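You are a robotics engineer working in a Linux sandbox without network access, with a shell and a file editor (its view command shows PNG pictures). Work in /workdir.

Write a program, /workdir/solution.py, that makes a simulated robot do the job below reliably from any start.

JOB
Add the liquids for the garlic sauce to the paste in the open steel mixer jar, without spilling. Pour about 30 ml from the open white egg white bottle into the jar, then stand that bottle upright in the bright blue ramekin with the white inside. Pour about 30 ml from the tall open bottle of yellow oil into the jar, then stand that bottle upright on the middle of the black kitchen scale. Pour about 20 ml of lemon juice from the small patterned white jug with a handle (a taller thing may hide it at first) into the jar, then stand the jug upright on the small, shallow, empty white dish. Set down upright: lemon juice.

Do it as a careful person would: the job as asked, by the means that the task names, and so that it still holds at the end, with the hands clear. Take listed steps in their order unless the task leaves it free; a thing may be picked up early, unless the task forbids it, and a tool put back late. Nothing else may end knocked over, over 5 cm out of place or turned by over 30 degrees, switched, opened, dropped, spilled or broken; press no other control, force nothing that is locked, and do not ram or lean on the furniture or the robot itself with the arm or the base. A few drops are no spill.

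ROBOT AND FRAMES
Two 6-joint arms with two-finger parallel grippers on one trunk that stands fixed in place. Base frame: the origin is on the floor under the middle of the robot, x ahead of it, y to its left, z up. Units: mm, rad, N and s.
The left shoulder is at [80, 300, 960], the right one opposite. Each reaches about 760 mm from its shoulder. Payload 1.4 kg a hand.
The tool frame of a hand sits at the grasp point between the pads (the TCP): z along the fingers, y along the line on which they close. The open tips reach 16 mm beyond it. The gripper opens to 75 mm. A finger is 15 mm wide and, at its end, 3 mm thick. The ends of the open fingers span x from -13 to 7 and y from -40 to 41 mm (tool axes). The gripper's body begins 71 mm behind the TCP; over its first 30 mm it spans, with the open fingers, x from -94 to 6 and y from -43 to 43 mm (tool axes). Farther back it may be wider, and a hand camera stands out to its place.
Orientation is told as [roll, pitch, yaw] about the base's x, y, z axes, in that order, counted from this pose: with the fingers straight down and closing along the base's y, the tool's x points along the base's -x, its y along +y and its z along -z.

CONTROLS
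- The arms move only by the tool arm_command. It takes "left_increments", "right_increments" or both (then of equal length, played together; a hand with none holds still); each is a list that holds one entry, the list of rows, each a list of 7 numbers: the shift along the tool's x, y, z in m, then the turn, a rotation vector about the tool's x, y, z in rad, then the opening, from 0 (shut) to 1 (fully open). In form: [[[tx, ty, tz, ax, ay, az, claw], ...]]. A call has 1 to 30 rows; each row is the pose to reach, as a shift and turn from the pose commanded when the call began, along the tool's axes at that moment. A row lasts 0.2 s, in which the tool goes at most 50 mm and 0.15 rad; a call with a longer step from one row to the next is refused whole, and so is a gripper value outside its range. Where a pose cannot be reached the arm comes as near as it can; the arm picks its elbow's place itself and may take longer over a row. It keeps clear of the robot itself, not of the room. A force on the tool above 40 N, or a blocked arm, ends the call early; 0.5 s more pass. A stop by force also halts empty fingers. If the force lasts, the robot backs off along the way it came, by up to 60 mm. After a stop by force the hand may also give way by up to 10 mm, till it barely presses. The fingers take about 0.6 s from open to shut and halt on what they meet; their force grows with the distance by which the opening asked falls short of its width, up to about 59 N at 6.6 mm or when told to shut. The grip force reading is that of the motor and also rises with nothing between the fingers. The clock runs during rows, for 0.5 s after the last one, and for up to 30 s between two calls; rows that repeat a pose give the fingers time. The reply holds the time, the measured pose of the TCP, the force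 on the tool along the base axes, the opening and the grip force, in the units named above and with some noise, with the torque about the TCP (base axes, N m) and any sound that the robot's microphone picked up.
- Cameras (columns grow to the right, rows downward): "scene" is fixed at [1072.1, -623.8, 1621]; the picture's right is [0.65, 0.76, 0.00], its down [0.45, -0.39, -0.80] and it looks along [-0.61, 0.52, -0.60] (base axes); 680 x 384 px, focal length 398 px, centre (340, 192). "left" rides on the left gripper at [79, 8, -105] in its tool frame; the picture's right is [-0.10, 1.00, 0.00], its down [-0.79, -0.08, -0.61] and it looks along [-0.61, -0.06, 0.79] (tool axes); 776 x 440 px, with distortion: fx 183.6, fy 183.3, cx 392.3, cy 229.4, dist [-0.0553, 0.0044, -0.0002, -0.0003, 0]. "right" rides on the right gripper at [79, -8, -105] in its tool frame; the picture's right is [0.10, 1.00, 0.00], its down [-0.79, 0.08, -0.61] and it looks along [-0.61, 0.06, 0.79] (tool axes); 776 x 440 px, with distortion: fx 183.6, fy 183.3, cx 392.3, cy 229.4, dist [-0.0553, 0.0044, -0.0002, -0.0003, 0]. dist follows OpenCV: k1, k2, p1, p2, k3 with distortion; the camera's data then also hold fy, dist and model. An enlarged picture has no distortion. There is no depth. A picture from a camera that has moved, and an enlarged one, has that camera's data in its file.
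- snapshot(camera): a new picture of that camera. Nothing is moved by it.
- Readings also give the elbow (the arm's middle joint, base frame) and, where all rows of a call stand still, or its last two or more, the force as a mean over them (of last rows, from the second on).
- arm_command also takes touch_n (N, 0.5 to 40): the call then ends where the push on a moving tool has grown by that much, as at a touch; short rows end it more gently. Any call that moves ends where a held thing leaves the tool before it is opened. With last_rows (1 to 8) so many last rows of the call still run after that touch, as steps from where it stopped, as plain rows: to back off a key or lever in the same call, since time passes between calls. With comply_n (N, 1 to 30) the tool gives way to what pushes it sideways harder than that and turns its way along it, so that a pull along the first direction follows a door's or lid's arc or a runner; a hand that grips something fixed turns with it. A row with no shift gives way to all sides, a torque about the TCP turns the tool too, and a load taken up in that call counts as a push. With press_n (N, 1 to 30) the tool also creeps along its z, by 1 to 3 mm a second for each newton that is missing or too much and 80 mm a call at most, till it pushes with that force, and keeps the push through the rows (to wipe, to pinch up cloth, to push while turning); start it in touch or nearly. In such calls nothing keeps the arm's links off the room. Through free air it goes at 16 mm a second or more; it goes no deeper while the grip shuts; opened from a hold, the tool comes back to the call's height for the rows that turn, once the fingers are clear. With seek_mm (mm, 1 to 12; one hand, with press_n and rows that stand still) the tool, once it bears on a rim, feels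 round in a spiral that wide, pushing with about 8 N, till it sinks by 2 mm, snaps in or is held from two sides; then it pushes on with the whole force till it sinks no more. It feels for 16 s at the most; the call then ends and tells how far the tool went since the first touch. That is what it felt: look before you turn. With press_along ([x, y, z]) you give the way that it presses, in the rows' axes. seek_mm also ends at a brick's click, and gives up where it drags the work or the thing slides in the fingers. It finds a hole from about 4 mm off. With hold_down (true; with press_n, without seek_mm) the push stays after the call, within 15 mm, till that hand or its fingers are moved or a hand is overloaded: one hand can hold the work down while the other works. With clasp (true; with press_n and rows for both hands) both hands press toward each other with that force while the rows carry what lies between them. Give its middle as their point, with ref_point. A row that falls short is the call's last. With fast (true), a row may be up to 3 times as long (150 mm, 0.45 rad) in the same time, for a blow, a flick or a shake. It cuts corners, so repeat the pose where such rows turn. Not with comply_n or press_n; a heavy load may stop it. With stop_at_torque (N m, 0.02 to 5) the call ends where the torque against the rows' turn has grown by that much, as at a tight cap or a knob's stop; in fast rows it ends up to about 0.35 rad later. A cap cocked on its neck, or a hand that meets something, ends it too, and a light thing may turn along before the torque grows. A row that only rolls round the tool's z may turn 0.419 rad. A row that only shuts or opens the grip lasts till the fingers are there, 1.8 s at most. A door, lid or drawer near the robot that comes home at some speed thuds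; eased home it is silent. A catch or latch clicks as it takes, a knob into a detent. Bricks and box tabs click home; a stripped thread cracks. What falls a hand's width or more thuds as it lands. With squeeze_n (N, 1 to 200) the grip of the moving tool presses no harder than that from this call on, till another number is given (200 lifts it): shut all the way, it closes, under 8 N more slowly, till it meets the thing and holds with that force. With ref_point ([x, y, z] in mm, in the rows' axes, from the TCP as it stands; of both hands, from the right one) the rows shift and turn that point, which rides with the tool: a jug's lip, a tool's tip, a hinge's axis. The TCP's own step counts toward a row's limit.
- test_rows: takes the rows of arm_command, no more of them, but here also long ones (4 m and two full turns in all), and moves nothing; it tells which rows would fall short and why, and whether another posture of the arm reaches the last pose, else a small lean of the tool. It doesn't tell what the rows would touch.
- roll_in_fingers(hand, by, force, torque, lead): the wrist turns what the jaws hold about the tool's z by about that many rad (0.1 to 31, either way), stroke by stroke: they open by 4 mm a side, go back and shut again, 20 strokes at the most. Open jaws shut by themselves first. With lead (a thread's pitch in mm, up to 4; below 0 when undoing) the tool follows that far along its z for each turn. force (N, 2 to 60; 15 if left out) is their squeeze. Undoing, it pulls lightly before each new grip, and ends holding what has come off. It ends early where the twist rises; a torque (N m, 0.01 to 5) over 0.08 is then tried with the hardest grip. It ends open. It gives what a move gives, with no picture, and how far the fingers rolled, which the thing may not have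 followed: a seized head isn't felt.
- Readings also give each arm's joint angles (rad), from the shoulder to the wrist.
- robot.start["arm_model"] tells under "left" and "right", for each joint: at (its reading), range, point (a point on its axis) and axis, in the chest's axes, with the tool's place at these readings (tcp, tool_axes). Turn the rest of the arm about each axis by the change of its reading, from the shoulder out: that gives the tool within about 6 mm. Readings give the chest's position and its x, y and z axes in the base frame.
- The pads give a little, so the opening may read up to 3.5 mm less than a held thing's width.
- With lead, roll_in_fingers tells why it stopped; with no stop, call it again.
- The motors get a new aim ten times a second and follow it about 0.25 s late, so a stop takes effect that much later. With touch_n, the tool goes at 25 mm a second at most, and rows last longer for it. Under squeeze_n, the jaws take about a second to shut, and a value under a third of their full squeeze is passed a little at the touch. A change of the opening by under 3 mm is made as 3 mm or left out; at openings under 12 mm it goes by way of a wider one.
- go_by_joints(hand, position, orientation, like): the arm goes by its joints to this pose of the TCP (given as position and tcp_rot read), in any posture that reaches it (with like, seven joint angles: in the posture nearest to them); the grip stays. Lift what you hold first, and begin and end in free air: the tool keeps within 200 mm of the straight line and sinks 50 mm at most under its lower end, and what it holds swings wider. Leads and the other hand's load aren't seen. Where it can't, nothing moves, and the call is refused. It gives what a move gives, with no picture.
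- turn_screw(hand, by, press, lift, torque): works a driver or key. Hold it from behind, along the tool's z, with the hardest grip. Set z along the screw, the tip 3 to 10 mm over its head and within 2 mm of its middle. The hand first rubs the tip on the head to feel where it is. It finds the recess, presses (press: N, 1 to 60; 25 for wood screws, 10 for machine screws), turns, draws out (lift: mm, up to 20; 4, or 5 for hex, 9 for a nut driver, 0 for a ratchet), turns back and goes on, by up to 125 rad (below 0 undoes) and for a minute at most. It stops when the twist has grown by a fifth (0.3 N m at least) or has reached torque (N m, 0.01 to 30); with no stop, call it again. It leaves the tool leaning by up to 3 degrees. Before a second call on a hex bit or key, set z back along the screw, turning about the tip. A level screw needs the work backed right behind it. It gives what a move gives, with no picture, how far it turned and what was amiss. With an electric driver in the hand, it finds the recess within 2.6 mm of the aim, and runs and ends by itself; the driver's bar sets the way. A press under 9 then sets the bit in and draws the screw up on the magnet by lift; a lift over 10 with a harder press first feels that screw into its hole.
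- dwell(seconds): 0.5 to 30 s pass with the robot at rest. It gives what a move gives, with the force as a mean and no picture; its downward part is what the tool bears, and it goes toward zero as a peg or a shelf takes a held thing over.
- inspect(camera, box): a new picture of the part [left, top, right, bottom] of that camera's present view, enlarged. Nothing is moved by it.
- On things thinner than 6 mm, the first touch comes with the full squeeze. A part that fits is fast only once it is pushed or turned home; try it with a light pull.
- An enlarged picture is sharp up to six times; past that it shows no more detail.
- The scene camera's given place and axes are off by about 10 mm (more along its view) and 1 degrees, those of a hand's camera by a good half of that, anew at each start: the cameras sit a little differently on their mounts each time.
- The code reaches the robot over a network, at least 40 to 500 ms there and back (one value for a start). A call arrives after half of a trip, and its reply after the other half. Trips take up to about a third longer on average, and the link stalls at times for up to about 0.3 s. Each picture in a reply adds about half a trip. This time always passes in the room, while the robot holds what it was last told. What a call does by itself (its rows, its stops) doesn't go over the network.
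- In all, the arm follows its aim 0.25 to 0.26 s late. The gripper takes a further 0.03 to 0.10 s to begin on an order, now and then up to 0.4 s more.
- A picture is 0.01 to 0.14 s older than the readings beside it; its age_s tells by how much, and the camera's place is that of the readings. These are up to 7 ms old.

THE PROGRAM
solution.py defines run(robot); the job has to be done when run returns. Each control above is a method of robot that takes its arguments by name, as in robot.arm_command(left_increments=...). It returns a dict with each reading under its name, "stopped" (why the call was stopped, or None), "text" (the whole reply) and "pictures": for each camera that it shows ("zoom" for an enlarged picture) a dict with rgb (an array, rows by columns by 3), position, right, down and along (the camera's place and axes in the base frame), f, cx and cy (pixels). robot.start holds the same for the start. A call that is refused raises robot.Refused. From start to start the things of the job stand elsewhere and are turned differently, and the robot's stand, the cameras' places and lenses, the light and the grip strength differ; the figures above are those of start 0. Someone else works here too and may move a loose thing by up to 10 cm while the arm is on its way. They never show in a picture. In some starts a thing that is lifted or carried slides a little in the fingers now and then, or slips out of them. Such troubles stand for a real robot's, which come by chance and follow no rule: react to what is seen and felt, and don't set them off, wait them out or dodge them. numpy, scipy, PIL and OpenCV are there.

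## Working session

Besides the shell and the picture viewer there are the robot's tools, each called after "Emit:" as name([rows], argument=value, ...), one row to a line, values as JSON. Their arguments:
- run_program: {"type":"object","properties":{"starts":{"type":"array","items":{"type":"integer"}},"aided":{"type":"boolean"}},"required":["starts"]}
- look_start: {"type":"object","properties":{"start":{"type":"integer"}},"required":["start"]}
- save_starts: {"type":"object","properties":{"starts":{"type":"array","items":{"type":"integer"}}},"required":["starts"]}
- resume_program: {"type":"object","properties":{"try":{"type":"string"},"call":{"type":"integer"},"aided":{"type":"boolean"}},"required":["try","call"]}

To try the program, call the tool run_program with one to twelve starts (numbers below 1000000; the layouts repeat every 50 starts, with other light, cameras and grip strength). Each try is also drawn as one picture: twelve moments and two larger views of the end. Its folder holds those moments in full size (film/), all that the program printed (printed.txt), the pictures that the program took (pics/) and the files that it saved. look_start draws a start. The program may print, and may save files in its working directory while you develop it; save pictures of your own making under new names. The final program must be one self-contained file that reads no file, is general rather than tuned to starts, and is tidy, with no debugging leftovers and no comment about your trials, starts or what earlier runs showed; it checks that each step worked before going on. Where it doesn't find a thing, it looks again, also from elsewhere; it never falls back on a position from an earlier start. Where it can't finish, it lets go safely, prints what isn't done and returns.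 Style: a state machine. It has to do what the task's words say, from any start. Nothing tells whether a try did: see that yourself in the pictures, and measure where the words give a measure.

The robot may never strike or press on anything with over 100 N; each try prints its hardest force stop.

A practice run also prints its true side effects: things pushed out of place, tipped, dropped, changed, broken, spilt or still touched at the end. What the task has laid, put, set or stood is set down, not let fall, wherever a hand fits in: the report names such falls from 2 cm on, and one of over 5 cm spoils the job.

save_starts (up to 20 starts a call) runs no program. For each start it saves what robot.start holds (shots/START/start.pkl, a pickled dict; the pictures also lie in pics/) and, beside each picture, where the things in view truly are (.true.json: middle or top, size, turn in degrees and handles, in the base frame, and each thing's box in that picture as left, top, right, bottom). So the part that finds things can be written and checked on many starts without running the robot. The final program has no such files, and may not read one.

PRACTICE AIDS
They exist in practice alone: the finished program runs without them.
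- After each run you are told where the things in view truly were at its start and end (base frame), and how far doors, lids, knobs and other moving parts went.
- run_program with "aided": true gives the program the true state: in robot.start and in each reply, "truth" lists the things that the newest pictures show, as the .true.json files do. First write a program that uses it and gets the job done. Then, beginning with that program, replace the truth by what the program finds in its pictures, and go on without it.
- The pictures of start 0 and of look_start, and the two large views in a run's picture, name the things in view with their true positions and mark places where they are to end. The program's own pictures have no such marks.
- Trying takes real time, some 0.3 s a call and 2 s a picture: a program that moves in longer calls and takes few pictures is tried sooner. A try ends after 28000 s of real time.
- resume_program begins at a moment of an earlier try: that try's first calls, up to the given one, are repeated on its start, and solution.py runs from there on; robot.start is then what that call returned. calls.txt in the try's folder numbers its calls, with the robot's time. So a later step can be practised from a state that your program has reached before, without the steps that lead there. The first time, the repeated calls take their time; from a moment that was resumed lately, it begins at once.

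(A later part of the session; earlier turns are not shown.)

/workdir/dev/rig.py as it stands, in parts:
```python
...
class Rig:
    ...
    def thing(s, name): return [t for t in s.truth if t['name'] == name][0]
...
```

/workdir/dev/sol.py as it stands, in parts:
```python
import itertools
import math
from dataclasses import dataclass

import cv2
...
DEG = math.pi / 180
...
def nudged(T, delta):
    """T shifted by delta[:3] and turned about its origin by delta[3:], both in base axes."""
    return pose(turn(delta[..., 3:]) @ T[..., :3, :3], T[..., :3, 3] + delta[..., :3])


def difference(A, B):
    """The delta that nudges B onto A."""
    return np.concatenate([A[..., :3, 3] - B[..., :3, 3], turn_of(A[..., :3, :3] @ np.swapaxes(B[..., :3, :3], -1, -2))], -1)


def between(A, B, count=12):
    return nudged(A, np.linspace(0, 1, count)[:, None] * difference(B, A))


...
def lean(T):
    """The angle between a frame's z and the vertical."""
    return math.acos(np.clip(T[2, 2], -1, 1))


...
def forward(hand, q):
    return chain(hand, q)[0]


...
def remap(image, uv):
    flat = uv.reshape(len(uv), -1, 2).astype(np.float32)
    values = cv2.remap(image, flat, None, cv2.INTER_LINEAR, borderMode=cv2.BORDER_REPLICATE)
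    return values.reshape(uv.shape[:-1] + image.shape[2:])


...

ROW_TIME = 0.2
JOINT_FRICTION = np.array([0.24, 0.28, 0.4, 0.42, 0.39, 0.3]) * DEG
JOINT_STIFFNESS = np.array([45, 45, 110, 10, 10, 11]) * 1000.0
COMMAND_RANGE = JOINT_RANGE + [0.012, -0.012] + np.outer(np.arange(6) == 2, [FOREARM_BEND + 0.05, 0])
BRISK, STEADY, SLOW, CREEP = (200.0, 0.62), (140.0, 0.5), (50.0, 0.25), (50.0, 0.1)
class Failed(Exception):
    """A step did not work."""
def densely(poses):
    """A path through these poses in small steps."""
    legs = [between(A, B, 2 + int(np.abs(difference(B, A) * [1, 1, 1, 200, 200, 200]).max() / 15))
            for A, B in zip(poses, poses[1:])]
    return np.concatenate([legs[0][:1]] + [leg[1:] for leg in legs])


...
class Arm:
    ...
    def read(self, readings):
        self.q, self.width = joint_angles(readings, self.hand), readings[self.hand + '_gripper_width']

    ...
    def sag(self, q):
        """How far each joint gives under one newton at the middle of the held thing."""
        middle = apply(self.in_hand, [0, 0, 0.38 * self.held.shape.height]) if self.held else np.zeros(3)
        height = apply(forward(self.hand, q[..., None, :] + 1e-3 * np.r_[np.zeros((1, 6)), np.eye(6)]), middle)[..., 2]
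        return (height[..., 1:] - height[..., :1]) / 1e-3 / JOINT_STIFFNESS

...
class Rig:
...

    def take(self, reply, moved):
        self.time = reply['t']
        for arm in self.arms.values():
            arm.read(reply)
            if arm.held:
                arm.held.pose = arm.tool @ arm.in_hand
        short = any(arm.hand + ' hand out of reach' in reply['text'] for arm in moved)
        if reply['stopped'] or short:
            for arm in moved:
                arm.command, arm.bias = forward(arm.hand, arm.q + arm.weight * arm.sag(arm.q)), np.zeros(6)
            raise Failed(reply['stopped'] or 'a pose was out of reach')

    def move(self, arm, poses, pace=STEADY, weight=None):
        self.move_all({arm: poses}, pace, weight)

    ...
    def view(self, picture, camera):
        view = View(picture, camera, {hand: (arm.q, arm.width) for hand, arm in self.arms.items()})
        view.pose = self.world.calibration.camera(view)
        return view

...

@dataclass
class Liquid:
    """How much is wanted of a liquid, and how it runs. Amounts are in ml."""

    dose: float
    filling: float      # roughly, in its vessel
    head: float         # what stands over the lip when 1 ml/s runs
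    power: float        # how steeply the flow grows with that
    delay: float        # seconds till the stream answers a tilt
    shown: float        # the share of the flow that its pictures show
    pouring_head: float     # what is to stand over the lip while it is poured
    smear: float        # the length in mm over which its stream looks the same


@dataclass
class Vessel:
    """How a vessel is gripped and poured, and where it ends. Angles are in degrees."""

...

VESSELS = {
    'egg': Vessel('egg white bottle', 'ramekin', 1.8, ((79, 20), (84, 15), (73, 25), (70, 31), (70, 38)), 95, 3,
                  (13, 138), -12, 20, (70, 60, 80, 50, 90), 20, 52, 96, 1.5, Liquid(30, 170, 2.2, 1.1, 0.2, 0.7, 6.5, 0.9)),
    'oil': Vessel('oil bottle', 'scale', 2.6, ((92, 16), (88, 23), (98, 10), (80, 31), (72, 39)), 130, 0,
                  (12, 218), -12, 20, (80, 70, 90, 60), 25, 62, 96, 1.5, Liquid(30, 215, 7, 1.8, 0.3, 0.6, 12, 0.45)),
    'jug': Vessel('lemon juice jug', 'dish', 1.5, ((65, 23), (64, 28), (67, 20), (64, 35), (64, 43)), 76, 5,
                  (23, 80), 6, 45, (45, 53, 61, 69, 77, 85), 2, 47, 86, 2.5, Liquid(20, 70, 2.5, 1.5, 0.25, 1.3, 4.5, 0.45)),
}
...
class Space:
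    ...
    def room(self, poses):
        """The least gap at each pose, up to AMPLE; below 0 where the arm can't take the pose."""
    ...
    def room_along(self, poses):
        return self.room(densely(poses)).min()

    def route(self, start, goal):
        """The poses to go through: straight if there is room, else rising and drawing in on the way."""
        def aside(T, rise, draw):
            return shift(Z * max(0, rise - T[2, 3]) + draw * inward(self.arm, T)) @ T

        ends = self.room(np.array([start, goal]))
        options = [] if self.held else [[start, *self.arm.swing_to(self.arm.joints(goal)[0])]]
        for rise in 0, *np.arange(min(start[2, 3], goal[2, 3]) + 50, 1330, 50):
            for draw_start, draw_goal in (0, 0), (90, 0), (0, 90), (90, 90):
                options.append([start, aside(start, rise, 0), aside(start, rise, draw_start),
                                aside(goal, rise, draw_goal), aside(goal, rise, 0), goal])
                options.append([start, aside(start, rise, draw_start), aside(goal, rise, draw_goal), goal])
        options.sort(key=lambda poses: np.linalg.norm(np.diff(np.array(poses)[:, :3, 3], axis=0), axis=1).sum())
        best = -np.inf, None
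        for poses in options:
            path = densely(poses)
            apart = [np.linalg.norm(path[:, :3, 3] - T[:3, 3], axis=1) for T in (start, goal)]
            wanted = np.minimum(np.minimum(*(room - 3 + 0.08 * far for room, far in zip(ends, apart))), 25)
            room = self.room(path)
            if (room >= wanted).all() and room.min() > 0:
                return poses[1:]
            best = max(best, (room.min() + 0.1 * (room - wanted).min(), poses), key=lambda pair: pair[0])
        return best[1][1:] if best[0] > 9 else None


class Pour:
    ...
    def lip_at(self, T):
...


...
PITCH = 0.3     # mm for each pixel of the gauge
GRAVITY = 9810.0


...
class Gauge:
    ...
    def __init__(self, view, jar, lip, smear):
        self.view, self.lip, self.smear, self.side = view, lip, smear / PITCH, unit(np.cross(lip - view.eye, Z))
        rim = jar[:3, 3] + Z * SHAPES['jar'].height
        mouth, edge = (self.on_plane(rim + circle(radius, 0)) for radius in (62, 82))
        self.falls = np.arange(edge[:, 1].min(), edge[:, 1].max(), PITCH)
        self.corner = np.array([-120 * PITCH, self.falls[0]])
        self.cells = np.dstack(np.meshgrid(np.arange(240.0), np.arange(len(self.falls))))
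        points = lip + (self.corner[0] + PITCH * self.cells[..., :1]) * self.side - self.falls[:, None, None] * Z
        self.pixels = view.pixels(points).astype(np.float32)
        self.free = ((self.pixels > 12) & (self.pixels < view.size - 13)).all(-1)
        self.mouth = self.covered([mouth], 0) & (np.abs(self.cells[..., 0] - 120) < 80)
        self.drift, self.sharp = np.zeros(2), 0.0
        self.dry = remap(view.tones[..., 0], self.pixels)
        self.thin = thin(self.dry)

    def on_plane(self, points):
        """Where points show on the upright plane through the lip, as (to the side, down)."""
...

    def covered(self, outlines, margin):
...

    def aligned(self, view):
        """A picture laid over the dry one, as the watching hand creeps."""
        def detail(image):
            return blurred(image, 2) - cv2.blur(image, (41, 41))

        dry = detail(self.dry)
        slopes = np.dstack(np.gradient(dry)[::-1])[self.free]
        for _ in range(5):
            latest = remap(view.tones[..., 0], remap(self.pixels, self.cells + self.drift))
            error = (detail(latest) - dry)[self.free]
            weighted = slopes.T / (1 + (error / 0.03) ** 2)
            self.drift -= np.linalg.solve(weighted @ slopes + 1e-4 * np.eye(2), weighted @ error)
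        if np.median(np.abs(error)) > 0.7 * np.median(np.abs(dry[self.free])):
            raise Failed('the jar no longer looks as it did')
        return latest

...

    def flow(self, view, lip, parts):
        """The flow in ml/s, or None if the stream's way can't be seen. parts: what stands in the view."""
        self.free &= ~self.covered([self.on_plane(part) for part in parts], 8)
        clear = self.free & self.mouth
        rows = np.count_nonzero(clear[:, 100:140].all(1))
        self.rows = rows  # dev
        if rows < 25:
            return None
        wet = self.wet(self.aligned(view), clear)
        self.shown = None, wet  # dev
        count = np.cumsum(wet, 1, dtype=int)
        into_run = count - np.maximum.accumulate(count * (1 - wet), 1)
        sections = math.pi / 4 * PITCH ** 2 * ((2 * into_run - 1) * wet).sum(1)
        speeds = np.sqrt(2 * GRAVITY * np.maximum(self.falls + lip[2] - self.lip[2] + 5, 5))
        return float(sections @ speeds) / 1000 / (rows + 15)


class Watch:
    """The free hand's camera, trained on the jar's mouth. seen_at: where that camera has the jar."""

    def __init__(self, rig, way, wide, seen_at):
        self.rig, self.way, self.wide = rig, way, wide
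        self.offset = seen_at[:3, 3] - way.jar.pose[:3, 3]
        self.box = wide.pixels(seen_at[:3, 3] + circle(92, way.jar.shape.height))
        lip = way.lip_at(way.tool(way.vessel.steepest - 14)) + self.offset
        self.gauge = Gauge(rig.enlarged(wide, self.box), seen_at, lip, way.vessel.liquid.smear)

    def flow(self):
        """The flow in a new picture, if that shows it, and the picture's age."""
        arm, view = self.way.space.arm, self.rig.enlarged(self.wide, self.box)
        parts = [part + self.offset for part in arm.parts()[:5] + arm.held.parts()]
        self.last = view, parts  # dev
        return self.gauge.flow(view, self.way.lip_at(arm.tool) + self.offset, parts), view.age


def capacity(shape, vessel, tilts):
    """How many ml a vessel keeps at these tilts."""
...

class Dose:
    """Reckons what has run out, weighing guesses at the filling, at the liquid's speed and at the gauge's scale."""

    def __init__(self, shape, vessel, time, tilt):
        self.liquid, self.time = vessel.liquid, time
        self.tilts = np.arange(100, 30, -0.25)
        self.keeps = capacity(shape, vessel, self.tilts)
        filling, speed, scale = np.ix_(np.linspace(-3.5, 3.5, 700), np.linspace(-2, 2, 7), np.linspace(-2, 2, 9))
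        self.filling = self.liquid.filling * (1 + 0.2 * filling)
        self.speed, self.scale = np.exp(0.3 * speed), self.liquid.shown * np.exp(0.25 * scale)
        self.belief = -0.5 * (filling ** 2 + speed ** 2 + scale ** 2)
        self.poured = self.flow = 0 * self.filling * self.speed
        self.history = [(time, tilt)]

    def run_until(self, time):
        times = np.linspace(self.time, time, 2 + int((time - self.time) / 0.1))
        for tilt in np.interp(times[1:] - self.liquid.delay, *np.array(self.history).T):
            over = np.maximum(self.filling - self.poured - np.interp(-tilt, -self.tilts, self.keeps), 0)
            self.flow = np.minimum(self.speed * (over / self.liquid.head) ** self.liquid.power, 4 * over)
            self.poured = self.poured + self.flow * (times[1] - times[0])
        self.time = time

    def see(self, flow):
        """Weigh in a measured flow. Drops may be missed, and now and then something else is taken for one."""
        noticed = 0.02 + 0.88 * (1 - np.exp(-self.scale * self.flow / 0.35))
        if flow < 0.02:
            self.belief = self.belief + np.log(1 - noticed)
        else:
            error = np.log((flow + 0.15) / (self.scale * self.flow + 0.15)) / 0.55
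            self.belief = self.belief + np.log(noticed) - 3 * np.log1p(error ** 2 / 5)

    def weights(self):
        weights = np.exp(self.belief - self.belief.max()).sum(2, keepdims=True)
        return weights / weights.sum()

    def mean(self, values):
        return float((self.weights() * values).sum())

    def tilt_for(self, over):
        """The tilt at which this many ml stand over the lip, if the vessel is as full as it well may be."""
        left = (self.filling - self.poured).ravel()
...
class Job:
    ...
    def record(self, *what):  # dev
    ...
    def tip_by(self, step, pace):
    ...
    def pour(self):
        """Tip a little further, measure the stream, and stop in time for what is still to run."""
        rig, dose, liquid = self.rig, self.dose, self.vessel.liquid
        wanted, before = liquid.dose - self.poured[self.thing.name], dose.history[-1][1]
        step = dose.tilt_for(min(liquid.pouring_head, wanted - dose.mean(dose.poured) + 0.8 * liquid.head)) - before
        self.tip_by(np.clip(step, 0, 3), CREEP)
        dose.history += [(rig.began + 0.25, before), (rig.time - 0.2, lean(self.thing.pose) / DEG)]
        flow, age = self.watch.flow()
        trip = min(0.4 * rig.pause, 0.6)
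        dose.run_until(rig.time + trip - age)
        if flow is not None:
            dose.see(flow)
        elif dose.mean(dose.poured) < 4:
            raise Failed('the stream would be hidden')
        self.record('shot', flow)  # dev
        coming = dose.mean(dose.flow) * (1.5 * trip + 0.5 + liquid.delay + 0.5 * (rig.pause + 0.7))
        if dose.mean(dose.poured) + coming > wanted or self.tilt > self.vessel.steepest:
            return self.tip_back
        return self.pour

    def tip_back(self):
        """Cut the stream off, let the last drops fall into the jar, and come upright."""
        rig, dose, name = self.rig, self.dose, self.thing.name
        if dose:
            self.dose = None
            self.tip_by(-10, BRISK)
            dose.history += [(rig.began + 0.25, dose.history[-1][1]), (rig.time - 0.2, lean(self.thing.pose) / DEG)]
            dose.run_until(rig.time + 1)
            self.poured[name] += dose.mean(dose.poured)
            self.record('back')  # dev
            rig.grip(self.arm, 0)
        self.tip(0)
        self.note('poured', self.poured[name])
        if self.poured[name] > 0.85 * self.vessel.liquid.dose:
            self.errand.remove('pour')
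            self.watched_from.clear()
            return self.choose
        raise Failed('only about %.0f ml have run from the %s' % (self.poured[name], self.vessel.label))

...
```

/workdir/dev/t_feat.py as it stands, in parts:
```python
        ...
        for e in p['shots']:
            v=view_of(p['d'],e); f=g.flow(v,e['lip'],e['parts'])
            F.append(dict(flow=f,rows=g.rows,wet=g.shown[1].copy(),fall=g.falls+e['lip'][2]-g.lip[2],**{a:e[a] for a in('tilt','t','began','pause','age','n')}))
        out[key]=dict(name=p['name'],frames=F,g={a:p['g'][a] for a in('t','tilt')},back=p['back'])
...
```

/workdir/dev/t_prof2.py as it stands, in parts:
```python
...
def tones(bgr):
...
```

```bash
cd /workdir/dev; cat t_plan.py util.py; grep -n "no free way" -B12 ../runs/023_start11/notes.txt | head -60; sed -n 120,240p ../src/30_vision.py
```

```text
from util import *
import sys
class Fake:
    def __init__(s,start): s.start=start
def rig_of(n):
    s,tr=load_shot(n); g=Rig(Fake(s))
    for k,th in g.world.things.items():
        if NAMES[k] in tr: th.pose=true_pose(tr,k)
    for h,a in g.arms.items(): a.q=np.array(LOOKOUTS[0])
    o=true_pose(tr,'scale')[:3,3]-[480,-350,0]
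    cyl=lambda x,y,r0,r1,h: np.vstack([circle(r0+(r1-r0)*z/h,z) for z in np.linspace(0,h,2+h//8)]+[circle(r,h) for r in np.arange(4,r1,8)])+o+[x,y,0]
    g.extra={k:cKDTree(v) for k,v in dict(mixer=cyl(750,150,105,90,196),cap=cyl(450,350,18,18,16),lid=cyl(490,600,85,50,110),salt=cyl(650,-515,30,30,42),rack=block((-134,134),(-144,144),(0,102))@rot(Z,-120*DEG).T+o+[892,-268,0]).items()}
    return g
def near(g,sp,poses,tag):
    P=densely(poses); pts=apply(P,np.vstack([sp.hand,sp.load])).reshape(-1,3)
    return ''.join(f' [{tag} {k} {d:.0f}]' for k,t in g.extra.items() for d in [t.query(pts,distance_upper_bound=40)[0].min()] if d<22)
if __name__=='__main__':
  for n in eval(sys.argv[1]):
    g=rig_of(n); T=g.world.things
    if any(t.pose is None for t in T.values()): print(n,'incomplete',[t.name for t in T.values() if t.pose is None]); continue
    line=[]
    for k,v in VESSELS.items():
        t0=time.time(); a=g.arms['left' if k=='egg' else 'right']; w=g.other(a); th=T[k]
        m,b,h,d=best_grip(g,a,th,('pour','place')); G=grip_pose(th,b,h,d); gp,cost=pushed_handle(th,b,13); ih=inv(G)@pose(gp[:3,:3],th.pose[:3,3]); op=2*th.shape.radius_at(h)
        way=[drawn_back(G,85),G,shift(polar(7*cost,b))@G,*lift_off(a,G,T[v.goal])]; s0=Space(g,a,(th,))
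        room=s0.room_along(way); r=[Space(g,a).route(a.tool,way[0])]; txt=near(g,s0,[a.tool,*(r[0] or []),*way],'grasp')
        a.q=a.joints(lift_off(a,G,T[v.goal])[1])[0]; out=azimuth(th.pose[:3,3]-arm_base(a.hand)); th.pose=a.tool@ih
        sp=Space(g,a,(),th,ih,op); pm,p=best_pour(sp,T['jar']); lm,st=best_placing(g,a,th,ih,T[v.goal])
        if p is None: line.append(k+' NO POUR'); continue
        W=watching_pose(g,w,p,[]); r.append(Space(g,w).route(w.tool,W)); txt+=near(g,Space(g,w),[w.tool,*(r[1] or [W])],'watch'); w.q=w.joints(W)[0]; sp=Space(g,a,(),th,ih,op)
        P=p.tools(np.linspace(0,v.steepest,9)); r+=[sp.route(a.tool,P[0]),sp.route(P[0],raised(st@inv(ih),70))]
        txt+=near(g,sp,[a.tool,*(r[2] or []),*P],'pour')+near(g,sp,[P[0],*(r[3] or []),st@inv(ih)],'place')
        gap=p.stream_gap(cKDTree(np.vstack(hand_parts(a.hand,op,4))))
        line.append(f"{k} sw{(b-out)/DEG:.0f} d{d} r{room:.0f} a{wrap(p.spin-azimuth(inv(ih)[:3,2]))/DEG:.0f} n{p.nearer} g{p.gap} s{gap:.0f} pm{pm:.0f} lm{lm:.0f} {watching_pose.last}"+''.join(f' NO{i}' for i,x in enumerate(r) if x is None)+txt)
        th.pose=st; a.q=a.joints(drawn_back(st@inv(ih),70))[0]
    print(n,' | '.join(line),flush=True)
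from sol import *
from data import *
from mont import mont
import time
np.set_printoptions(precision=2, suppress=True, linewidth=170)
NAMES={'egg':'egg white bottle','oil':'oil bottle','jug':'lemon juice jug','jar':'steel mixer jar','ramekin':'ramekin','dish':'dip dish','scale':'kitchen scale'}
def true_pose(truth,k):
    t=truth[NAMES[k]]; c=np.array(t['centre'],float); yaw=math.radians(t['yaw']); c[2]=t['foot_top_z'][0]
    if k=='jar': c-=polar(16.,yaw)
    if k=='jug': c-=polar(15.,yaw); yaw+=math.pi
    if k=='scale': yaw+=math.pi/2
    return pose(rot(Z,yaw),c)
def draw(view,items,scale=1,crop=None,step=2.5):
    im=view.rgb[...,::-1].copy()
    if crop is not None: x0,y0,x1,y1=crop; im=im[y0:y1,x0:x1]
    else: x0=y0=0
    im=cv2.resize(im,None,fx=scale,fy=scale,interpolation=cv2.INTER_CUBIC)
    for shape,T,*col in items:
        rows=shape.edges(apply(inv(T),view.eye),step); uv=view.pixels(apply(T,rows[:,:3]))
        for p in (uv-[x0,y0]+0.5)*scale-0.5:
            if np.abs(p).max()<5000: cv2.circle(im,tuple(np.round(p*4).astype(int)),4,col[0] if col else (0,0,255),-1,cv2.LINE_AA,2)
    return im
def closeup(view,shape,T,size=420,step=3,extra=()):
    rows=shape.edges(apply(inv(T),view.eye),3); uv=view.pixels(apply(T,rows[:,:3]))
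    c=(uv.min(0)+uv.max(0))/2; r=(uv.max(0)-uv.min(0)).max()*0.58+3
    x0,y0=np.maximum(c-r,0).astype(int); x1,y1=np.minimum(c+r,view.size).astype(int)
    if x1<=x0+2 or y1<=y0+2: return np.zeros((size,size,3),np.uint8)
    im=draw(view,[(shape,T),*extra],size/(2*r+1),(x0,y0,x1,y1),step)
    return im if view.camera=='scene' else im[::-1,::-1].copy()
152-204 sight jug 0.51 0.84 [ 2.4  3.9  0.6 -0.2 -0.2 -2.2]
153-207 STATE close 241.40
154-208 closed 48.60
155-209 sight jug 0.56 0.78 [ -1.7   0.2  -0.2  -0.4  -0.4 -11.2]
156-209 first 0.56 0.81 [-0.1 -2.3  0.4 -3.5  0.7 -1.6]
157-209 STATE lift 243.20
158-211 held 0.50 0.59 0.99 [ 0.7  1.9 -1.3  4.8 -2.   0. ] 0.10 48.30
159-211 STATE choose 246.10
160-211 STATE carry_to_jar 246.10
161-216 stays jar 1.07 [0.72 0.61 0.59 0.56 0.58] [0.26 0.86 0.82 0.79 0.63]
162-216 stays scale 1.37 [0.79 0.86 0.62 0.96] [0.60 0.81 0.77 0.49]
163-216 pour -6.66 129.28 15 33 aside 85.00
164:carry to jar: no free way for the right hand
165-216 STATE recover 246.10
166-217 held 0.49 0.58 0.99 [ 0.7  1.9 -1.3  4.7 -1.9  0. ] 0.10 48.30
167-217 STATE choose 246.10
168-217 STATE carry_to_jar 246.10
169-222 stays jar 1.07 [0.72 0.61 0.59 0.56 0.57] [0.26 0.87 0.82 0.79 0.63]
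170-222 stays scale 1.37 [0.79 0.86 0.63 0.96] [0.60 0.81 0.77 0.49]
171-222 pour -6.66 129.28 15 33 aside 85.00
172:carry to jar: no free way for the right hand
173-222 STATE recover 246.10
174-223 held 0.49 0.59 0.99 [ 0.7  1.9 -1.3  4.8 -2.   0. ] 0.10 48.30
175-223 STATE choose 246.10
176-223 STATE carry_to_jar 246.10
177-228 stays jar 1.08 [0.72 0.62 0.59 0.56 0.59] [0.26 0.87 0.82 0.79 0.63]
178-228 stays scale 1.37 [0.79 0.86 0.62 0.97] [0.60 0.81 0.77 0.49]
179-228 pour -6.66 129.28 15 33 aside 85.00
180:carry to jar: no free way for the right hand
181-228 STATE recover 246.10
182-229 held 0.48 0.57 0.99 [ 0.7  1.8 -1.3  4.6 -2.   0. ] 0.10 48.30
183-229 STATE choose 246.10
184-229 STATE carry_to_jar 246.10
185-234 stays jar 1.09 [0.72 0.62 0.59 0.56 0.60] [0.26 0.86 0.82 0.79 0.63]
186-234 stays scale 1.37 [0.79 0.86 0.63 0.97] [0.60 0.81 0.77 0.49]
187-234 pour -6.66 129.28 15 33 aside 85.00
188:carry to jar: no free way for the right hand
189-234 STATE recover 246.10
190-235 held 0.48 0.57 0.99 [ 0.7  2.  -1.4  4.7 -1.9  0. ] 0.10 48.30
191-235 STATE choose 246.10
192-235 STATE carry_to_jar 246.10
193-240 stays jar 1.07 [0.72 0.61 0.59 0.55 0.57] [0.26 0.87 0.82 0.79 0.64]
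194-240 stays scale 1.37 [0.79 0.86 0.63 0.97] [0.60 0.81 0.77 0.48]
195-240 pour -6.66 129.28 15 33 aside 85.00
196:carry to jar: no free way for the right hand
197-240 STATE recover 246.10
198-241 held 0.50 0.58 0.99 [ 0.6  1.9 -1.3  4.8 -1.8  0. ] 0.10 48.30
199-241 STATE choose 246.10
200-241 STATE carry_to_jar 246.10
201-246 stays jar 1.07 [0.72 0.62 0.59 0.56 0.57] [0.26 0.87 0.82 0.79 0.64]
202-246 stays scale 1.37 [0.79 0.86 0.63 0.97] [0.60 0.81 0.76 0.48]
203-246 pour -6.66 129.28 15 33 aside 85.00
204:carry to jar: no free way for the right hand
205-246 STATE recover 246.10
206-247 held 0.49 0.57 0.99 [ 0.6  1.9 -1.3  4.8 -1.9  0. ] 0.10 48.30
207-247 STATE choose 246.10
208-247 STATE carry_to_jar 246.10
209-252 stays jar 1.07 [0.72 0.61 0.59 0.56 0.58] [0.26 0.87 0.82 0.79 0.64]
210-252 stays scale 1.36 [0.79 0.86 0.62 0.97] [0.60 0.81 0.77 0.48]
211-252 pour -6.66 129.28 15 33 aside 85.00

def level_with_room(view, reach):
    """The camera's true axes, as the room's straight lines tell them, and their information matrix."""
    grey = (np.sqrt(cv2.cvtColor(view.rgb, cv2.COLOR_RGB2GRAY) / 255.0) * 255).astype(np.uint8)
    found = cv2.createLineSegmentDetector(cv2.LSD_REFINE_STD, 0.8, 0.6, 1.0).detect(grey)[0]
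    lines = np.zeros((0, 2, 2)) if found is None else found.reshape(-1, 2, 2).astype(float)
    lines = lines[(np.linalg.norm(lines[:, 0] - lines[:, 1], axis=1) > 12) & np.isinf(view.depth[view.cell_of(lines.mean(1))])]
    length = np.linalg.norm(lines[:, 0] - lines[:, 1], axis=1)
    ends = view.rays(lines) @ view.pose[:3, :3].T
    planes = unit(np.cross(ends[:, 0], ends[:, 1]))
    noise = (0.004 + 0.35 / length)[:, None] * np.sqrt(np.maximum(1 - unit(ends.sum(1)) ** 2, 0.02))
    steps = np.arange(-reach, reach + 1e-6, 1.1 * DEG)
    trials = turn(np.stack(np.meshgrid(steps, steps, steps), -1).reshape(-1, 3)).astype(np.float32)
    misfit = (planes.astype(np.float32) @ trials.transpose(0, 2, 1)) ** 2 / (noise ** 2 + 0.008 ** 2).astype(np.float32)
    R = trials[np.argmax(np.exp(-0.5 * misfit.min(2)) @ length)].astype(float)
    for k in range(12):
        turned, spread = planes @ R.T, np.hypot(noise, 0.008 * 0.6 ** k)
        axis = np.abs(turned / spread).argmin(1)
        spread = spread[np.arange(len(axis)), axis]
        error = turned[np.arange(len(axis)), axis] / spread
        slope = np.cross(turned, np.eye(3)[axis]) / spread[:, None]
        weighted = slope.T * np.exp(-0.5 * (error / 1.5) ** 2)
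        information = weighted @ slope + np.eye(3) / 0.1 ** 2
        R = turn(-np.linalg.solve(information, weighted @ error)) @ R
    return turn(turn_of(R)) @ view.pose[:3, :3], information


# ---------------------------------------------------------------- fitting shapes to pictures

WINDOW = 9


def edge_peaks(view, uv, normals, cues, widths, spacing):
    """Strength and place (in steps of spacing) of the edges met along each normal."""
    margin = 4
    steps = np.arange(-WINDOW - margin - 1, WINDOW + margin + 2)
    tangents = normals[:, ::-1] * [1, -1]
    grid = (uv[:, None, None] + spacing * (steps[:, None, None] * normals[:, None, None]
                                           + np.array([-1.5, 0, 1.5])[:, None] * tangents[:, None, None]))
    samples = view.sample(grid, max(0.6, 0.5 * spacing))
    profile, middle = samples.mean(2), np.arange(margin, len(steps) - margin)
    change = profile[:, middle + 1] - profile[:, middle - 1]
    edge = np.where(cues.any(1)[:, None], (change * cues[:, None]).sum(2), np.linalg.norm(change, axis=2))
    gap = np.clip(np.round(widths / spacing + 1), 2, margin).astype(int)[:, None]
    tone, rows = (profile * cues[:, None]).sum(2), np.arange(len(uv))[:, None]
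    before, after = tone[:, middle] - tone[rows, middle - gap], tone[:, middle] - tone[rows, middle + gap]
    line = np.where(np.minimum(before, after) > -0.3 * np.maximum(before, after), (before + after) / 2, 0)
    response = np.maximum(np.where(widths[:, None] > 0, line, edge), 0)
    lengthwise = np.linalg.norm(samples[:, middle, 2] - samples[:, middle, 0], axis=2)
    strength = response ** 2 / (response ** 2 + 1.5 * lengthwise ** 2 + 0.03 ** 2)
    strength *= 0.7 + 0.3 * response / np.maximum(response.max(1, keepdims=True), 1e-6)
    low, mid, high = response[:, :-2], response[:, 1:-1], response[:, 2:]
    place = np.arange(-WINDOW, WINDOW + 1) + np.clip((high - low) / np.maximum(4 * mid - 2 * low - 2 * high, 1e-6), -0.5, 0.5)
    return strength[:, 1:-1] * ((mid >= low) & (mid > high)), place


def weight_of(information, slack):
    """The matrix that scales an error to standard deviations, allowing for some slack besides."""
    slack = np.asarray(slack, float)
    size, axes = np.linalg.eigh(information * np.outer(slack, slack))
    size = np.maximum(size, 0)
    return np.sqrt(size / (1 + size))[:, None] * axes.T / slack


class Match:
    """A shape fitted to one view: its pose, how well its edges agree, the share in sight, and its information."""

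    def __init__(self, view, found, score=0.0, seen=0.0, information=np.zeros((6, 6))):
        self.view, self.score, self.seen = view, score, seen
        self.local = inv(view.pose) @ found
        self.weight = weight_of(information, [1.5, 1.5, 1.5, 0.5 * DEG, 0.5 * DEG, 2 * DEG])

    @property
    def pose(self):
        return self.view.pose @ self.local


def best_shift(strength, slopes, prior):
    """The step, over a grid of the three best told directions, that lays most edges on peaks."""
    whiten = np.linalg.cholesky(np.linalg.inv(prior))
    _, size, axes = np.linalg.svd(slopes @ whiten, full_matrices=False)
    size = size[:3] / math.sqrt(len(slopes))
    counts = np.minimum(np.round(2.5 * size / 0.7), [9, 9, 4])
    grid = np.stack(np.meshgrid(*[np.arange(-n, n + 1) * 0.7 / s for n, s in zip(counts, size)]), -1).reshape(-1, 3)
    trials = grid @ axes[:3] @ whiten.T
    wide = np.pad(strength, ((0, 0), (2, 2)))
    wide = np.maximum(wide, 0.75 * np.maximum(np.roll(wide, 1, 1), np.roll(wide, -1, 1)))
    index = np.clip(np.round(trials @ slopes.T).astype(int) + WINDOW + 2, 0, wide.shape[1] - 1)
    return trials[np.argmax(wide[np.arange(len(slopes)), index].mean(1) - 0.008 * (grid ** 2).sum(1))]


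def fit(view, shape, start, spread, reach=10.0, turned_part=True):
    """Fit a shape's edges to a view. spread: how far each of the six freedoms may be off; reach: mm to search."""
    prior = np.diag(1 / np.maximum(spread, 1e-4) ** 2)
    scale = view.pixels_per_mm(apply(start, [0, 0, shape.height / 2]))
    finest = max(1.0, 0.55 * scale)
    T = start
    for level, spacing in enumerate(np.geomspace(max(finest, reach * scale / (WINDOW - 2)), finest, 3)):
        rows = shape.edges(apply(inv(T), view.eye), max(2.5, 3.0 / scale), turned_part=turned_part)
        points = apply(T, rows[:, :3])
        uv, normals = view.normals(points, rows[:, 3:6] @ T[:3, :3].T, rows[:, 6:9] @ T[:3, :3].T)
        keep = view.shows(points, uv)
        if keep.sum() < 12:
            return Match(view, start)
        rows, points, uv, normals = rows[keep], points[keep], uv[keep], normals[keep]
        strength, place = edge_peaks(view, uv, normals, rows[:, 9:12], rows[:, 12] * scale, spacing)
        slopes = np.stack([((view.pixels(points + 0.1 * axis) - uv) * normals).sum(1) for axis in (X, Y, Z)], 1) * 10 / spacing
        slopes = np.c_[slopes, np.cross(points - T[:3, 3], slopes)]
        step = best_shift(strength, slopes, prior) if level == 0 else np.zeros(6)
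        noise = max(2.0, math.sqrt(len(rows) / 25))
        for sigma in 1.8, 1.4, 1.1, 0.9, 0.9:
            error = place - (slopes @ step)[:, None]
            weights = strength * np.exp(-0.5 * (error / sigma) ** 2)
            pick = np.arange(len(rows)), weights.argmax(1)
            weighted = slopes.T * weights[pick] / (0.4 * noise) ** 2
            information = weighted @ slopes
            step = step + np.linalg.solve(information + prior, weighted @ error[pick] - prior @ (difference(T, start) + step))
        T = nudged(T, step)
    return Match(view, T, weights[pick].mean(), keep.mean(), information)
```

```bash
cd /workdir; cp -r src src_ctx8; cat > /tmp/ed.py <<'E'
def sub(f,a,b,n=1):
    p='/workdir/src/'+f; s=open(p).read(); assert s.count(a)>=1,(f,a[:50]); assert n==0 or s.count(a)==n,(f,a[:50],s.count(a)); open(p,'w').write(s.replace(a,b))
def span(f,a,b,new):
    p='/workdir/src/'+f; s=open(p).read(); i=s.index(a); j=s.index(b,i) if b else len(s); open(p,'w').write(s[:i]+new+s[j:])
E
cp /tmp/ed.py dev/ed.py; cat > /tmp/e1.py <<'E'
import sys; sys.path.insert(0,'/workdir/dev')
from ed import *
span('50_rig.py',"    def take(self, reply, moved):","    def move(self, arm",'''    def read(self, reply):
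        self.time = reply['t']
        for arm in self.arms.values():
            arm.read(reply)
            if arm.held:
                arm.held.pose = arm.tool @ arm.in_hand

    def take(self, reply, moved):
        self.read(reply)
        short = any(arm.hand + ' hand out of reach' in reply['text'] for arm in moved)
        if reply['stopped'] or short:
            for arm in moved:
                self.stay(arm)
            raise Failed(reply['stopped'] or 'a pose was out of reach')

    def stay(self, arm):
        """A call that ends early leaves the commanded pose unknown: command one that keeps the arm where it is."""
        arm.weight, arm.bias = arm.weight * (arm.width > 10), np.zeros(6)
        q = arm.q + arm.weight * arm.sag(arm.q)
        T = arm.command = forward(arm.hand, q)
        angles = Rotation.from_matrix(T[:3, :3] * [-1, 1, -1]).as_euler('xyz')
        try:
            self.read(self.robot.go_by_joints(hand=arm.hand, position=T[:3, 3].tolist(), orientation=angles.tolist(),
                                              like=np.insert(q, 2, 0).tolist()))
        except self.robot.Refused:
            arm.command = forward(arm.hand, arm.q)

''')
sub('60_plan.py','''        return best[1][1:] if best[0] > 9 else None
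''','''        return best[1][1:] if best[0] > 9 else self.detour(start, goal, np.clip(ends.min() - 2, 1, 9))

    def detour(self, start, goal, least):
        """Grow ways from both ends through poses picked at random, till two of them meet."""
        dice, trees = np.random.default_rng(0), ([[start]], [[goal]])
        for _ in range(900):
            via = nudged(dice.choice(between(start, goal)), dice.uniform([-150, -150, -30, 0, 0, -0.7], [150, 150, 200, 0, 0, 0.7]))
            if self.room(via[None])[0] > least + 4:
                for tree in trees:
                    ways = sorted(tree, key=lambda way: 40 * len(way) + np.linalg.norm(difference(way[-1], via) * MM_PER_STEP))
                    tree += itertools.islice((way + [via] for way in ways[:3] if self.room_along([way[-1], via]) > least), 1)
                if all(tree[-1][-1] is via for tree in trees):
                    return trees[0][-1][1:] + trees[1][-1][-2::-1]
        return None
''')
sub('50_rig.py','''np.abs(difference(B, A) * [1, 1, 1, 200, 200, 200]).max()''','''np.abs(difference(B, A) * MM_PER_STEP).max()''')
sub('50_rig.py','''ROW_TIME = 0.2
''','''ROW_TIME = 0.2
MM_PER_STEP = np.array([1, 1, 1, 200, 200, 200])    # how far the hand's parts go for a shift or turn of the tool
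''')
span('60_plan.py',"    dose: float\n","\n\n@dataclass\nclass Vessel",'''    dose: float
    filling: float      # roughly, in its vessel
    bulk: float         # what its vessel keeps of it, over what the vessel's shape lets expect
    lag: float          # what stands over the lip runs off in about so many seconds
    delay: float        # seconds till the stream answers a tilt
    early: float        # drops may come when it is still this far from the lip
    drip: float         # and they make so many ml/s at first
    faint: float        # a flow under this often shows in no picture
    width: float        # mm of stream that a picture shows at 1 ml/s
    growth: float       # the power of the flow by which that grows
    smear: float        # the length in mm over which its stream looks the same
    head: float         # what is to stand over the lip while it is poured
''')
sub('60_plan.py',"VESSELS = {\n",'''EGG_WHITE = Liquid(30, 156, 0.92, 4.3, 0.2, 10, 0.6, 0.75, 0.37, 1.0, 0.9, 17)
OIL = Liquid(30, 226, 1.05, 6.5, 0.3, 3, 0.2, 0.27, 0.205, 0.63, 0.45, 20)
LEMON_JUICE = Liquid(20, 63, 0.9, 3.0, 0.25, 4, 0.43, 0.35, 0.45, 0.45, 0.45, 9)
VESSELS = {
''')
sub('60_plan.py',"Liquid(30, 170, 2.2, 1.1, 0.2, 0.7, 6.5, 0.9)","EGG_WHITE")
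sub('60_plan.py',"Liquid(30, 215, 7, 1.8, 0.3, 0.6, 12, 0.45)","OIL")
sub('60_plan.py',"Liquid(20, 70, 2.5, 1.5, 0.25, 1.3, 4.5, 0.45)","LEMON_JUICE")
sub('70_pour.py',"GRAVITY = 9810.0\n","")
sub('70_pour.py','''        self.falls = np.arange(edge[:, 1].min(), edge[:, 1].max(), PITCH)
        self.corner = np.array([-120 * PITCH, self.falls[0]])
        self.cells = np.dstack(np.meshgrid(np.arange(240.0), np.arange(len(self.falls))))
        points = lip + (self.corner[0] + PITCH * self.cells[..., :1]) * self.side - self.falls[:, None, None] * Z
''','''        falls = np.arange(edge[:, 1].min(), edge[:, 1].max(), PITCH)
        self.corner = np.array([-120 * PITCH, falls[0]])
        self.cells = np.dstack(np.meshgrid(np.arange(240.0), np.arange(len(falls))))
        points = lip + (self.corner[0] + PITCH * self.cells[..., :1]) * self.side - falls[:, None, None] * Z
''')
span('70_pour.py',"        dry = detail(self.dry)\n","        slopes = np.dstack",'''        dry = detail(self.dry)
        around = cv2.copyMakeBorder(detail(remap(view.tones[..., 0], self.pixels)), *[40] * 4, cv2.BORDER_CONSTANT)
        likeness = cv2.matchTemplate(around, dry * self.free, cv2.TM_CCORR)
        self.drift = np.array(cv2.minMaxLoc(likeness)[3]) - 40.0
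''')
span('70_pour.py',"    def flow(self, view, lip, parts):","\n\nclass Watch",'''    def width(self, view, parts):
        """A measure of the stream's width, or None if its way can't be seen. parts: what stands in the view."""
        self.free &= ~self.covered([self.on_plane(part) for part in parts], 8)
        clear = self.free & self.mouth
        rows = np.count_nonzero(clear[:, 100:140].all(1))
        self.rows = rows  # dev
        if rows < 25:
            return None
        wet = self.wet(self.aligned(view), clear)
        self.shown = None, wet  # dev
        return np.sqrt(wet.sum(1) * PITCH).sum() / (rows + 15)
''')
sub('70_pour.py','''    def flow(self):
        """The flow in a new picture, if that shows it, and the picture's age."""''','''    def width(self):
        """The stream's width in a new picture, if that shows its way, and the picture's age."""''')
sub('70_pour.py',"self.gauge.flow(view, self.way.lip_at(arm.tool) + self.offset, parts)","self.gauge.width(view, parts)")
span('70_pour.py',"class Dose:","    def weights(self):",'''class Dose:
    """Reckons what has run out, weighing guesses at the filling, at how early it drips and at the gauge's scale."""

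    def __init__(self, shape, vessel, time, tilt):
        self.liquid, self.time = vessel.liquid, time
        self.tilts = np.arange(100, 30, -0.25)
        self.keeps = self.liquid.bulk * capacity(shape, vessel, self.tilts)
        filling, early, scale = np.ix_(np.linspace(-3.5, 3.5, 500), np.linspace(0, 1, 5), np.linspace(-2, 2, 7))
        self.filling, self.early = self.liquid.filling * (1 + 0.2 * filling), self.liquid.early * early
        self.scale = self.liquid.width * np.exp(0.22 * scale)
        self.poured = self.flow = 0 * filling * early
        self.belief = self.poured - 0.5 * (filling ** 2 + scale ** 2)
        self.history = [(time, tilt)]

    def run_until(self, time):
        times = np.linspace(self.time, time, 2 + int((time - self.time) / 0.1))
        for tilt in np.interp(times[1:] - self.liquid.delay, *np.array(self.history).T):
            over = self.filling - self.poured - np.interp(-tilt, -self.tilts, self.keeps)
            drops = self.liquid.drip * np.clip((over + self.early) / 2, 0, 1) * np.exp(-self.poured / 5.5)
            self.flow = np.maximum(over, 0) / self.liquid.lag + drops
            self.poured = self.poured + self.flow * (times[1] - times[0])
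        self.time = time

    def see(self, width):
        """Weigh in a measured width. Drops may be missed, and now and then something else is taken for one."""
        noticed = 0.02 + 0.93 * (1 - np.exp(-self.flow / self.liquid.faint))
        if width < 0.015:
            self.belief = self.belief + np.log(1 - noticed)
        else:
            error = np.log(width / (self.scale * (self.flow + 0.08) ** self.liquid.growth)) / 0.45
            self.belief = self.belief + np.log(noticed) - 3 * np.log1p(error ** 2 / 5)

''')
span('80_job.py',"        wanted, before = liquid.dose","\n    def tip_back",'''        wanted, before = liquid.dose - self.poured[self.thing.name], dose.history[-1][1]
        step = dose.tilt_for(min(liquid.head, wanted - dose.mean(dose.poured) + liquid.lag)) - before
        self.tip_by(np.clip(step, 0, 3), CREEP)
        dose.history += [(rig.began + 0.25, before), (rig.time - 0.2, lean(self.thing.pose) / DEG)]
        width, age = self.watch.width()
        trip = min(0.4 * rig.pause, 0.6)
        dose.run_until(rig.time + trip - age)
        if width is not None:
            dose.see(width)
        elif dose.mean(dose.poured) < 4:
            raise Failed('the stream would be hidden')
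        self.record('shot', width)  # dev
        spare = (wanted - dose.mean(dose.poured)) / (dose.mean(dose.flow) + 0.01) - (1.5 * trip + 0.5 + liquid.delay)
        if spare > rig.pause + 0.9 and self.tilt < self.vessel.steepest:
            return self.pour
        time.sleep(np.clip(spare, 0, 2))
        return self.tip_back
''')
sub('10_geometry.py',"import math\n","import math\nimport time\n")
sub('70_pour.py',"def __init__(self, shape, vessel, time, tilt):\n        self.liquid, self.time = vessel.liquid, time","def __init__(self, shape, vessel, now, tilt):\n        self.liquid, self.time = vessel.liquid, now")
sub('70_pour.py',"self.history = [(time, tilt)]","self.history = [(now, tilt)]")
sub('70_pour.py','''    def run_until(self, time):
        times = np.linspace(self.time, time, 2 + int((time - self.time) / 0.1))''','''    def run_until(self, now):
        times = np.linspace(self.time, now, 2 + int((now - self.time) / 0.1))''')
sub('70_pour.py',"        self.time = time\n\n    def see","        self.time = now\n\n    def see")
E
python3 /tmp/e1.py; python3 dev/build.py; cd dev; sed -i "s/f=g.flow(v,e\['lip'\],e\['parts'\])/f=g.width(v,e['parts'])/" t_gauge.py t_feat.py; sed -i "s/,fall=g.falls+e\['lip'\]\[2\]-g.lip\[2\]//" t_feat.py; grep -n "def tip_by" -A4 sol.py; time python3 t_gauge.py cache 02; python3 t_dose.py
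```

```text
1662:    def tip_by(self, step, pace):
1663-        poses, self.tilt = self.way.tools([self.tilt, self.tilt + step]), self.tilt + step
1664-        self.rig.nudge(self.arm, *poses, pace)
1665-
1666-    def lower(self, rim):
020_start3_0 jug true 11.7 est 14.4+-2.3 fill 64 sum 6 rows 184 onset 60.4/63.0 end 69.3 0.5 0.5 0.3 0.8 0.9 0.4 0.6 0.6 0.5
020_start3_1 jug true 18.4 est 17.3+-2.4 fill 52 sum 6 rows 154 onset 75.7/52.2 end 75.7 0.1 0.0 0.0 0.0 0.0 0.0 0.5 0.8 0.4 0.6 0.1 0.0 1.2 0.7 0.4 0.3
020_start51_0 egg true 34.0 est 28.6+-3.2 fill 143 sum 10 rows 221 onset 77.4/78.5 end 83.4 0.3 1.3 0.9 0.3 0.9 1.1 0.7 0.9 0.8 0.9 1.0 0.7 0.5 1.0
020_start51_1 egg true 32.0 est 29.7+-3.2 fill 111 sum 11 rows 217 onset 82.1/83.8 end 87.5 0.7 1.1 0.7 0.9 0.5 0.8 0.4 1.1 0.7 0.6 1.0 0.4 0.4 0.8 0.8 1.1
021_start10_0 egg true None est 29.6+-3.9 fill 184 sum 14 rows 132 onset 69.0/72.1 end 77.9 0.4 1.7 0.0 1.7 0.7 1.1 1.1 1.4 1.0 0.0 0.8
021_start10_1 oil true None est 34.4+-10.8 fill 201 sum 8 rows 160 onset 70.9/74.4 end 89.2 0.1 0.1 0.0 0.0 0.0 0.0 0.0 0.3 0.6 0.6 0.4 0.3 0.2 0.4 0.5 0.3 0.3 0.5 0.9 0.2
021_start10_2 jug true None est 39.7+-3.0 fill 51 sum 13 rows 56 onset 66.6/68.9 end 87.0 0.7 0.4 0.5 0.3 0.5 0.3 0.6 0.7 0.1 1.4 0.3 0.1 0.4 0.3 0.7 0.6 0.7 0.4 0.1
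021_start10_3 jug true None est 0.4+-1.2 fill 41 sum 0 rows 57 
021_start10_4 jug true None est 0.2+-0.6 fill 52 sum 0 rows 59 
021_start28_0 egg true None est 19.9+-2.6 fill 140 sum 10 rows 145 onset 76.9/78.7 end 82.0 0.2 0.0 0.4 0.6 0.0 0.7 1.1 1.2 0.4 1.1
021_start28_1 oil true None est 42.5+-10.2 fill 243 sum 10 rows 143 onset 85.1/86.5 end 87.7 0.7 0.7 0.3 0.4 1.5 0.3 0.3 0.5 0.4 0.4
021_start28_2 jug true None est 39.7+-2.6 fill 63 sum 17 rows 45 onset 60.6/63.3 end 79.7 0.2 0.6 1.1 0.4 0.3 0.2 0.5 0.6 1.3 0.9 0.2 0.3 0.8 0.6 0.4 0.0 0.3 0.0
021_start2_0 egg true None est 21.6+-3.1 fill 163 sum 10 rows 175 onset 73.8/76.1 end 79.4 0.4 0.0 1.1 1.1 1.0 1.6 1.3 0.0 1.1 0.0 1.2 0.0 0.0 1.3
021_start5_0 egg true None est 0.1+-0.5 fill 122 sum 0 rows 186 
022_start100_0 egg true None est 16.8+-2.1 fill 147 sum 8 rows 79 onset 76.5/77.6 end 80.3 0.1 1.7 0.3 1.1 0.0 1.3 0.0 0.0 0.6 0.0 0.0 2.5 0.0 0.0
022_start2_0 oil true 33.7 est 31.7+-4.2 fill 209 sum 6 rows 205 onset 86.9/87.4 end 88.7 0.5 0.3 0.6 0.2 0.6 0.3 0.3 0.0 0.2 0.4 0.2 0.3 0.1 0.4 0.3 0.4 0.1 0.1 0.1 0.6
022_start2_1 oil true 29.3 est 29.4+-2.2 fill 187 sum 6 rows 204 onset 87.7/87.9 end 89.2 0.4 0.3 0.1 0.2 0.2 0.1 0.2 0.7 0.6 0.5 0.3 0.2 0.2 0.3 0.3 0.2 0.2 0.2 0.3 0.1 0.1 0.2 0.3 0.3
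022_start2_2 oil true 31.5 est 27.4+-2.0 fill 149 sum 6 rows 201 onset 89.3/89.3 end 90.8 0.2 0.0 0.0 0.4 0.3 0.1 0.1 0.1 0.2 0.5 0.4 0.2 0.3 0.5 0.4 0.2 0.5 0.3 0.2 0.3 0.6 0.3 0.6 0.2
022_start3_0 jug true 2.9 est 1.8+-0.8 fill 58 sum 1 rows 189 onset 64.0/64.0 end 65.4 0.3 0.6
022_start3_1 jug true None est 0.0+-0.1 fill 60 sum 0 rows 145 
022_start3_2 jug true None est 0.0+-0.1 fill 54 sum 0 rows 137 
022_start6_0 jug true None est 0.0+-0.0 fill 61 sum 0 rows 157 
022_start6_1 jug true None est 0.0+-0.1 fill 57 sum 0 rows 190 
022_start6_2 jug true None est 0.0+-0.0 fill 61 sum 0 rows 164 
023_start101_0 egg true 21.4 est 25.0+-2.6 fill 141 sum 10 rows 182 onset 78.6/79.5 end 82.6 0.6 0.4 0.6 0.5 1.0 0.5 0.7 0.0 0.5 0.4 0.4 1.0 0.0 0.0 0.6 0.0 1.0
023_start101_1 egg true 14.6 est 14.9+-1.6 fill 114 sum 4 rows 218 onset 80.8/81.3 end 84.7 0.2 0.4 0.1 0.2 0.0 0.2 0.1 0.0 0.2 0.0 0.3 0.1 0.0 0.3 0.0 0.5 0.0 0.8
023_start101_2 egg true 17.5 est 19.3+-1.6 fill 108 sum 5 rows 222 onset 81.7/82.7 end 86.3 0.2 0.3 0.1 0.1 0.0 0.3 0.0 0.5 0.2 0.0 0.2 0.0 0.0 0.3 0.0 0.5 0.0 0.6 0.7
023_start53_0 jug true 15.5 est 17.2+-1.8 fill 63 sum 11 rows 168 onset 61.5/63.2 end 70.4 0.3 0.7 0.1 0.4 0.8 0.4 0.3 0.3 0.6 1.8 0.5 0.3 0.0 0.0 0.0 1.1 0.9 0.3 0.6 0.5 0.0 0.9
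023_start53_1 jug true 14.6 est 15.3+-1.6 fill 45 sum 7 rows 141 onset 68.4/69.2 end 76.5 0.5 0.3 0.0 0.4 0.0 0.5 0.1 0.2 0.3 0.5 0.9 0.3 0.0 0.0 0.0 0.4 0.0 0.5 0.4 0.3 0.6 0.6
023_start53_3 jug true 15.5 est 16.5+-1.4 fill 28 sum 8 rows 67 onset 76.1/76.9 end 85.6 0.3 0.3 0.3 0.3 1.0 0.5 0.6 0.6 0.4 0.5 0.3 0.7 0.3 0.0 0.4 0.0 0.3 0.3 0.0 0.9 0.4 0.0
023_start5_0 egg true None est 22.6+-2.1 fill 135 sum 6 rows 184 onset 78.5/79.4 end 82.9 0.1 0.5 0.0 0.4 0.0 0.6 0.0 0.6 0.3 0.3 0.0 0.0 0.9 0.0 0.0 0.4
023_start5_1 oil true None est 30.9+-3.7 fill 266 sum 5 rows 220 onset 84.1/84.6 end 86.1 0.2 0.0 0.1 0.3 0.2 0.3 0.1 0.2 0.2 0.2 0.3 0.0 0.1 0.2 0.4 0.1 0.2
023_start5_2 jug true None est 17.0+-1.8 fill 64 sum 16 rows 168 onset 60.8/62.3 end 69.5 0.3 0.1 0.3 0.9 0.7 0.9 0.9 0.4 0.6 0.6 1.2 0.2 0.2 0.6 0.8 0.8 1.1
real	0m36.253s
user	0m35.806s
sys	0m0.688s
```

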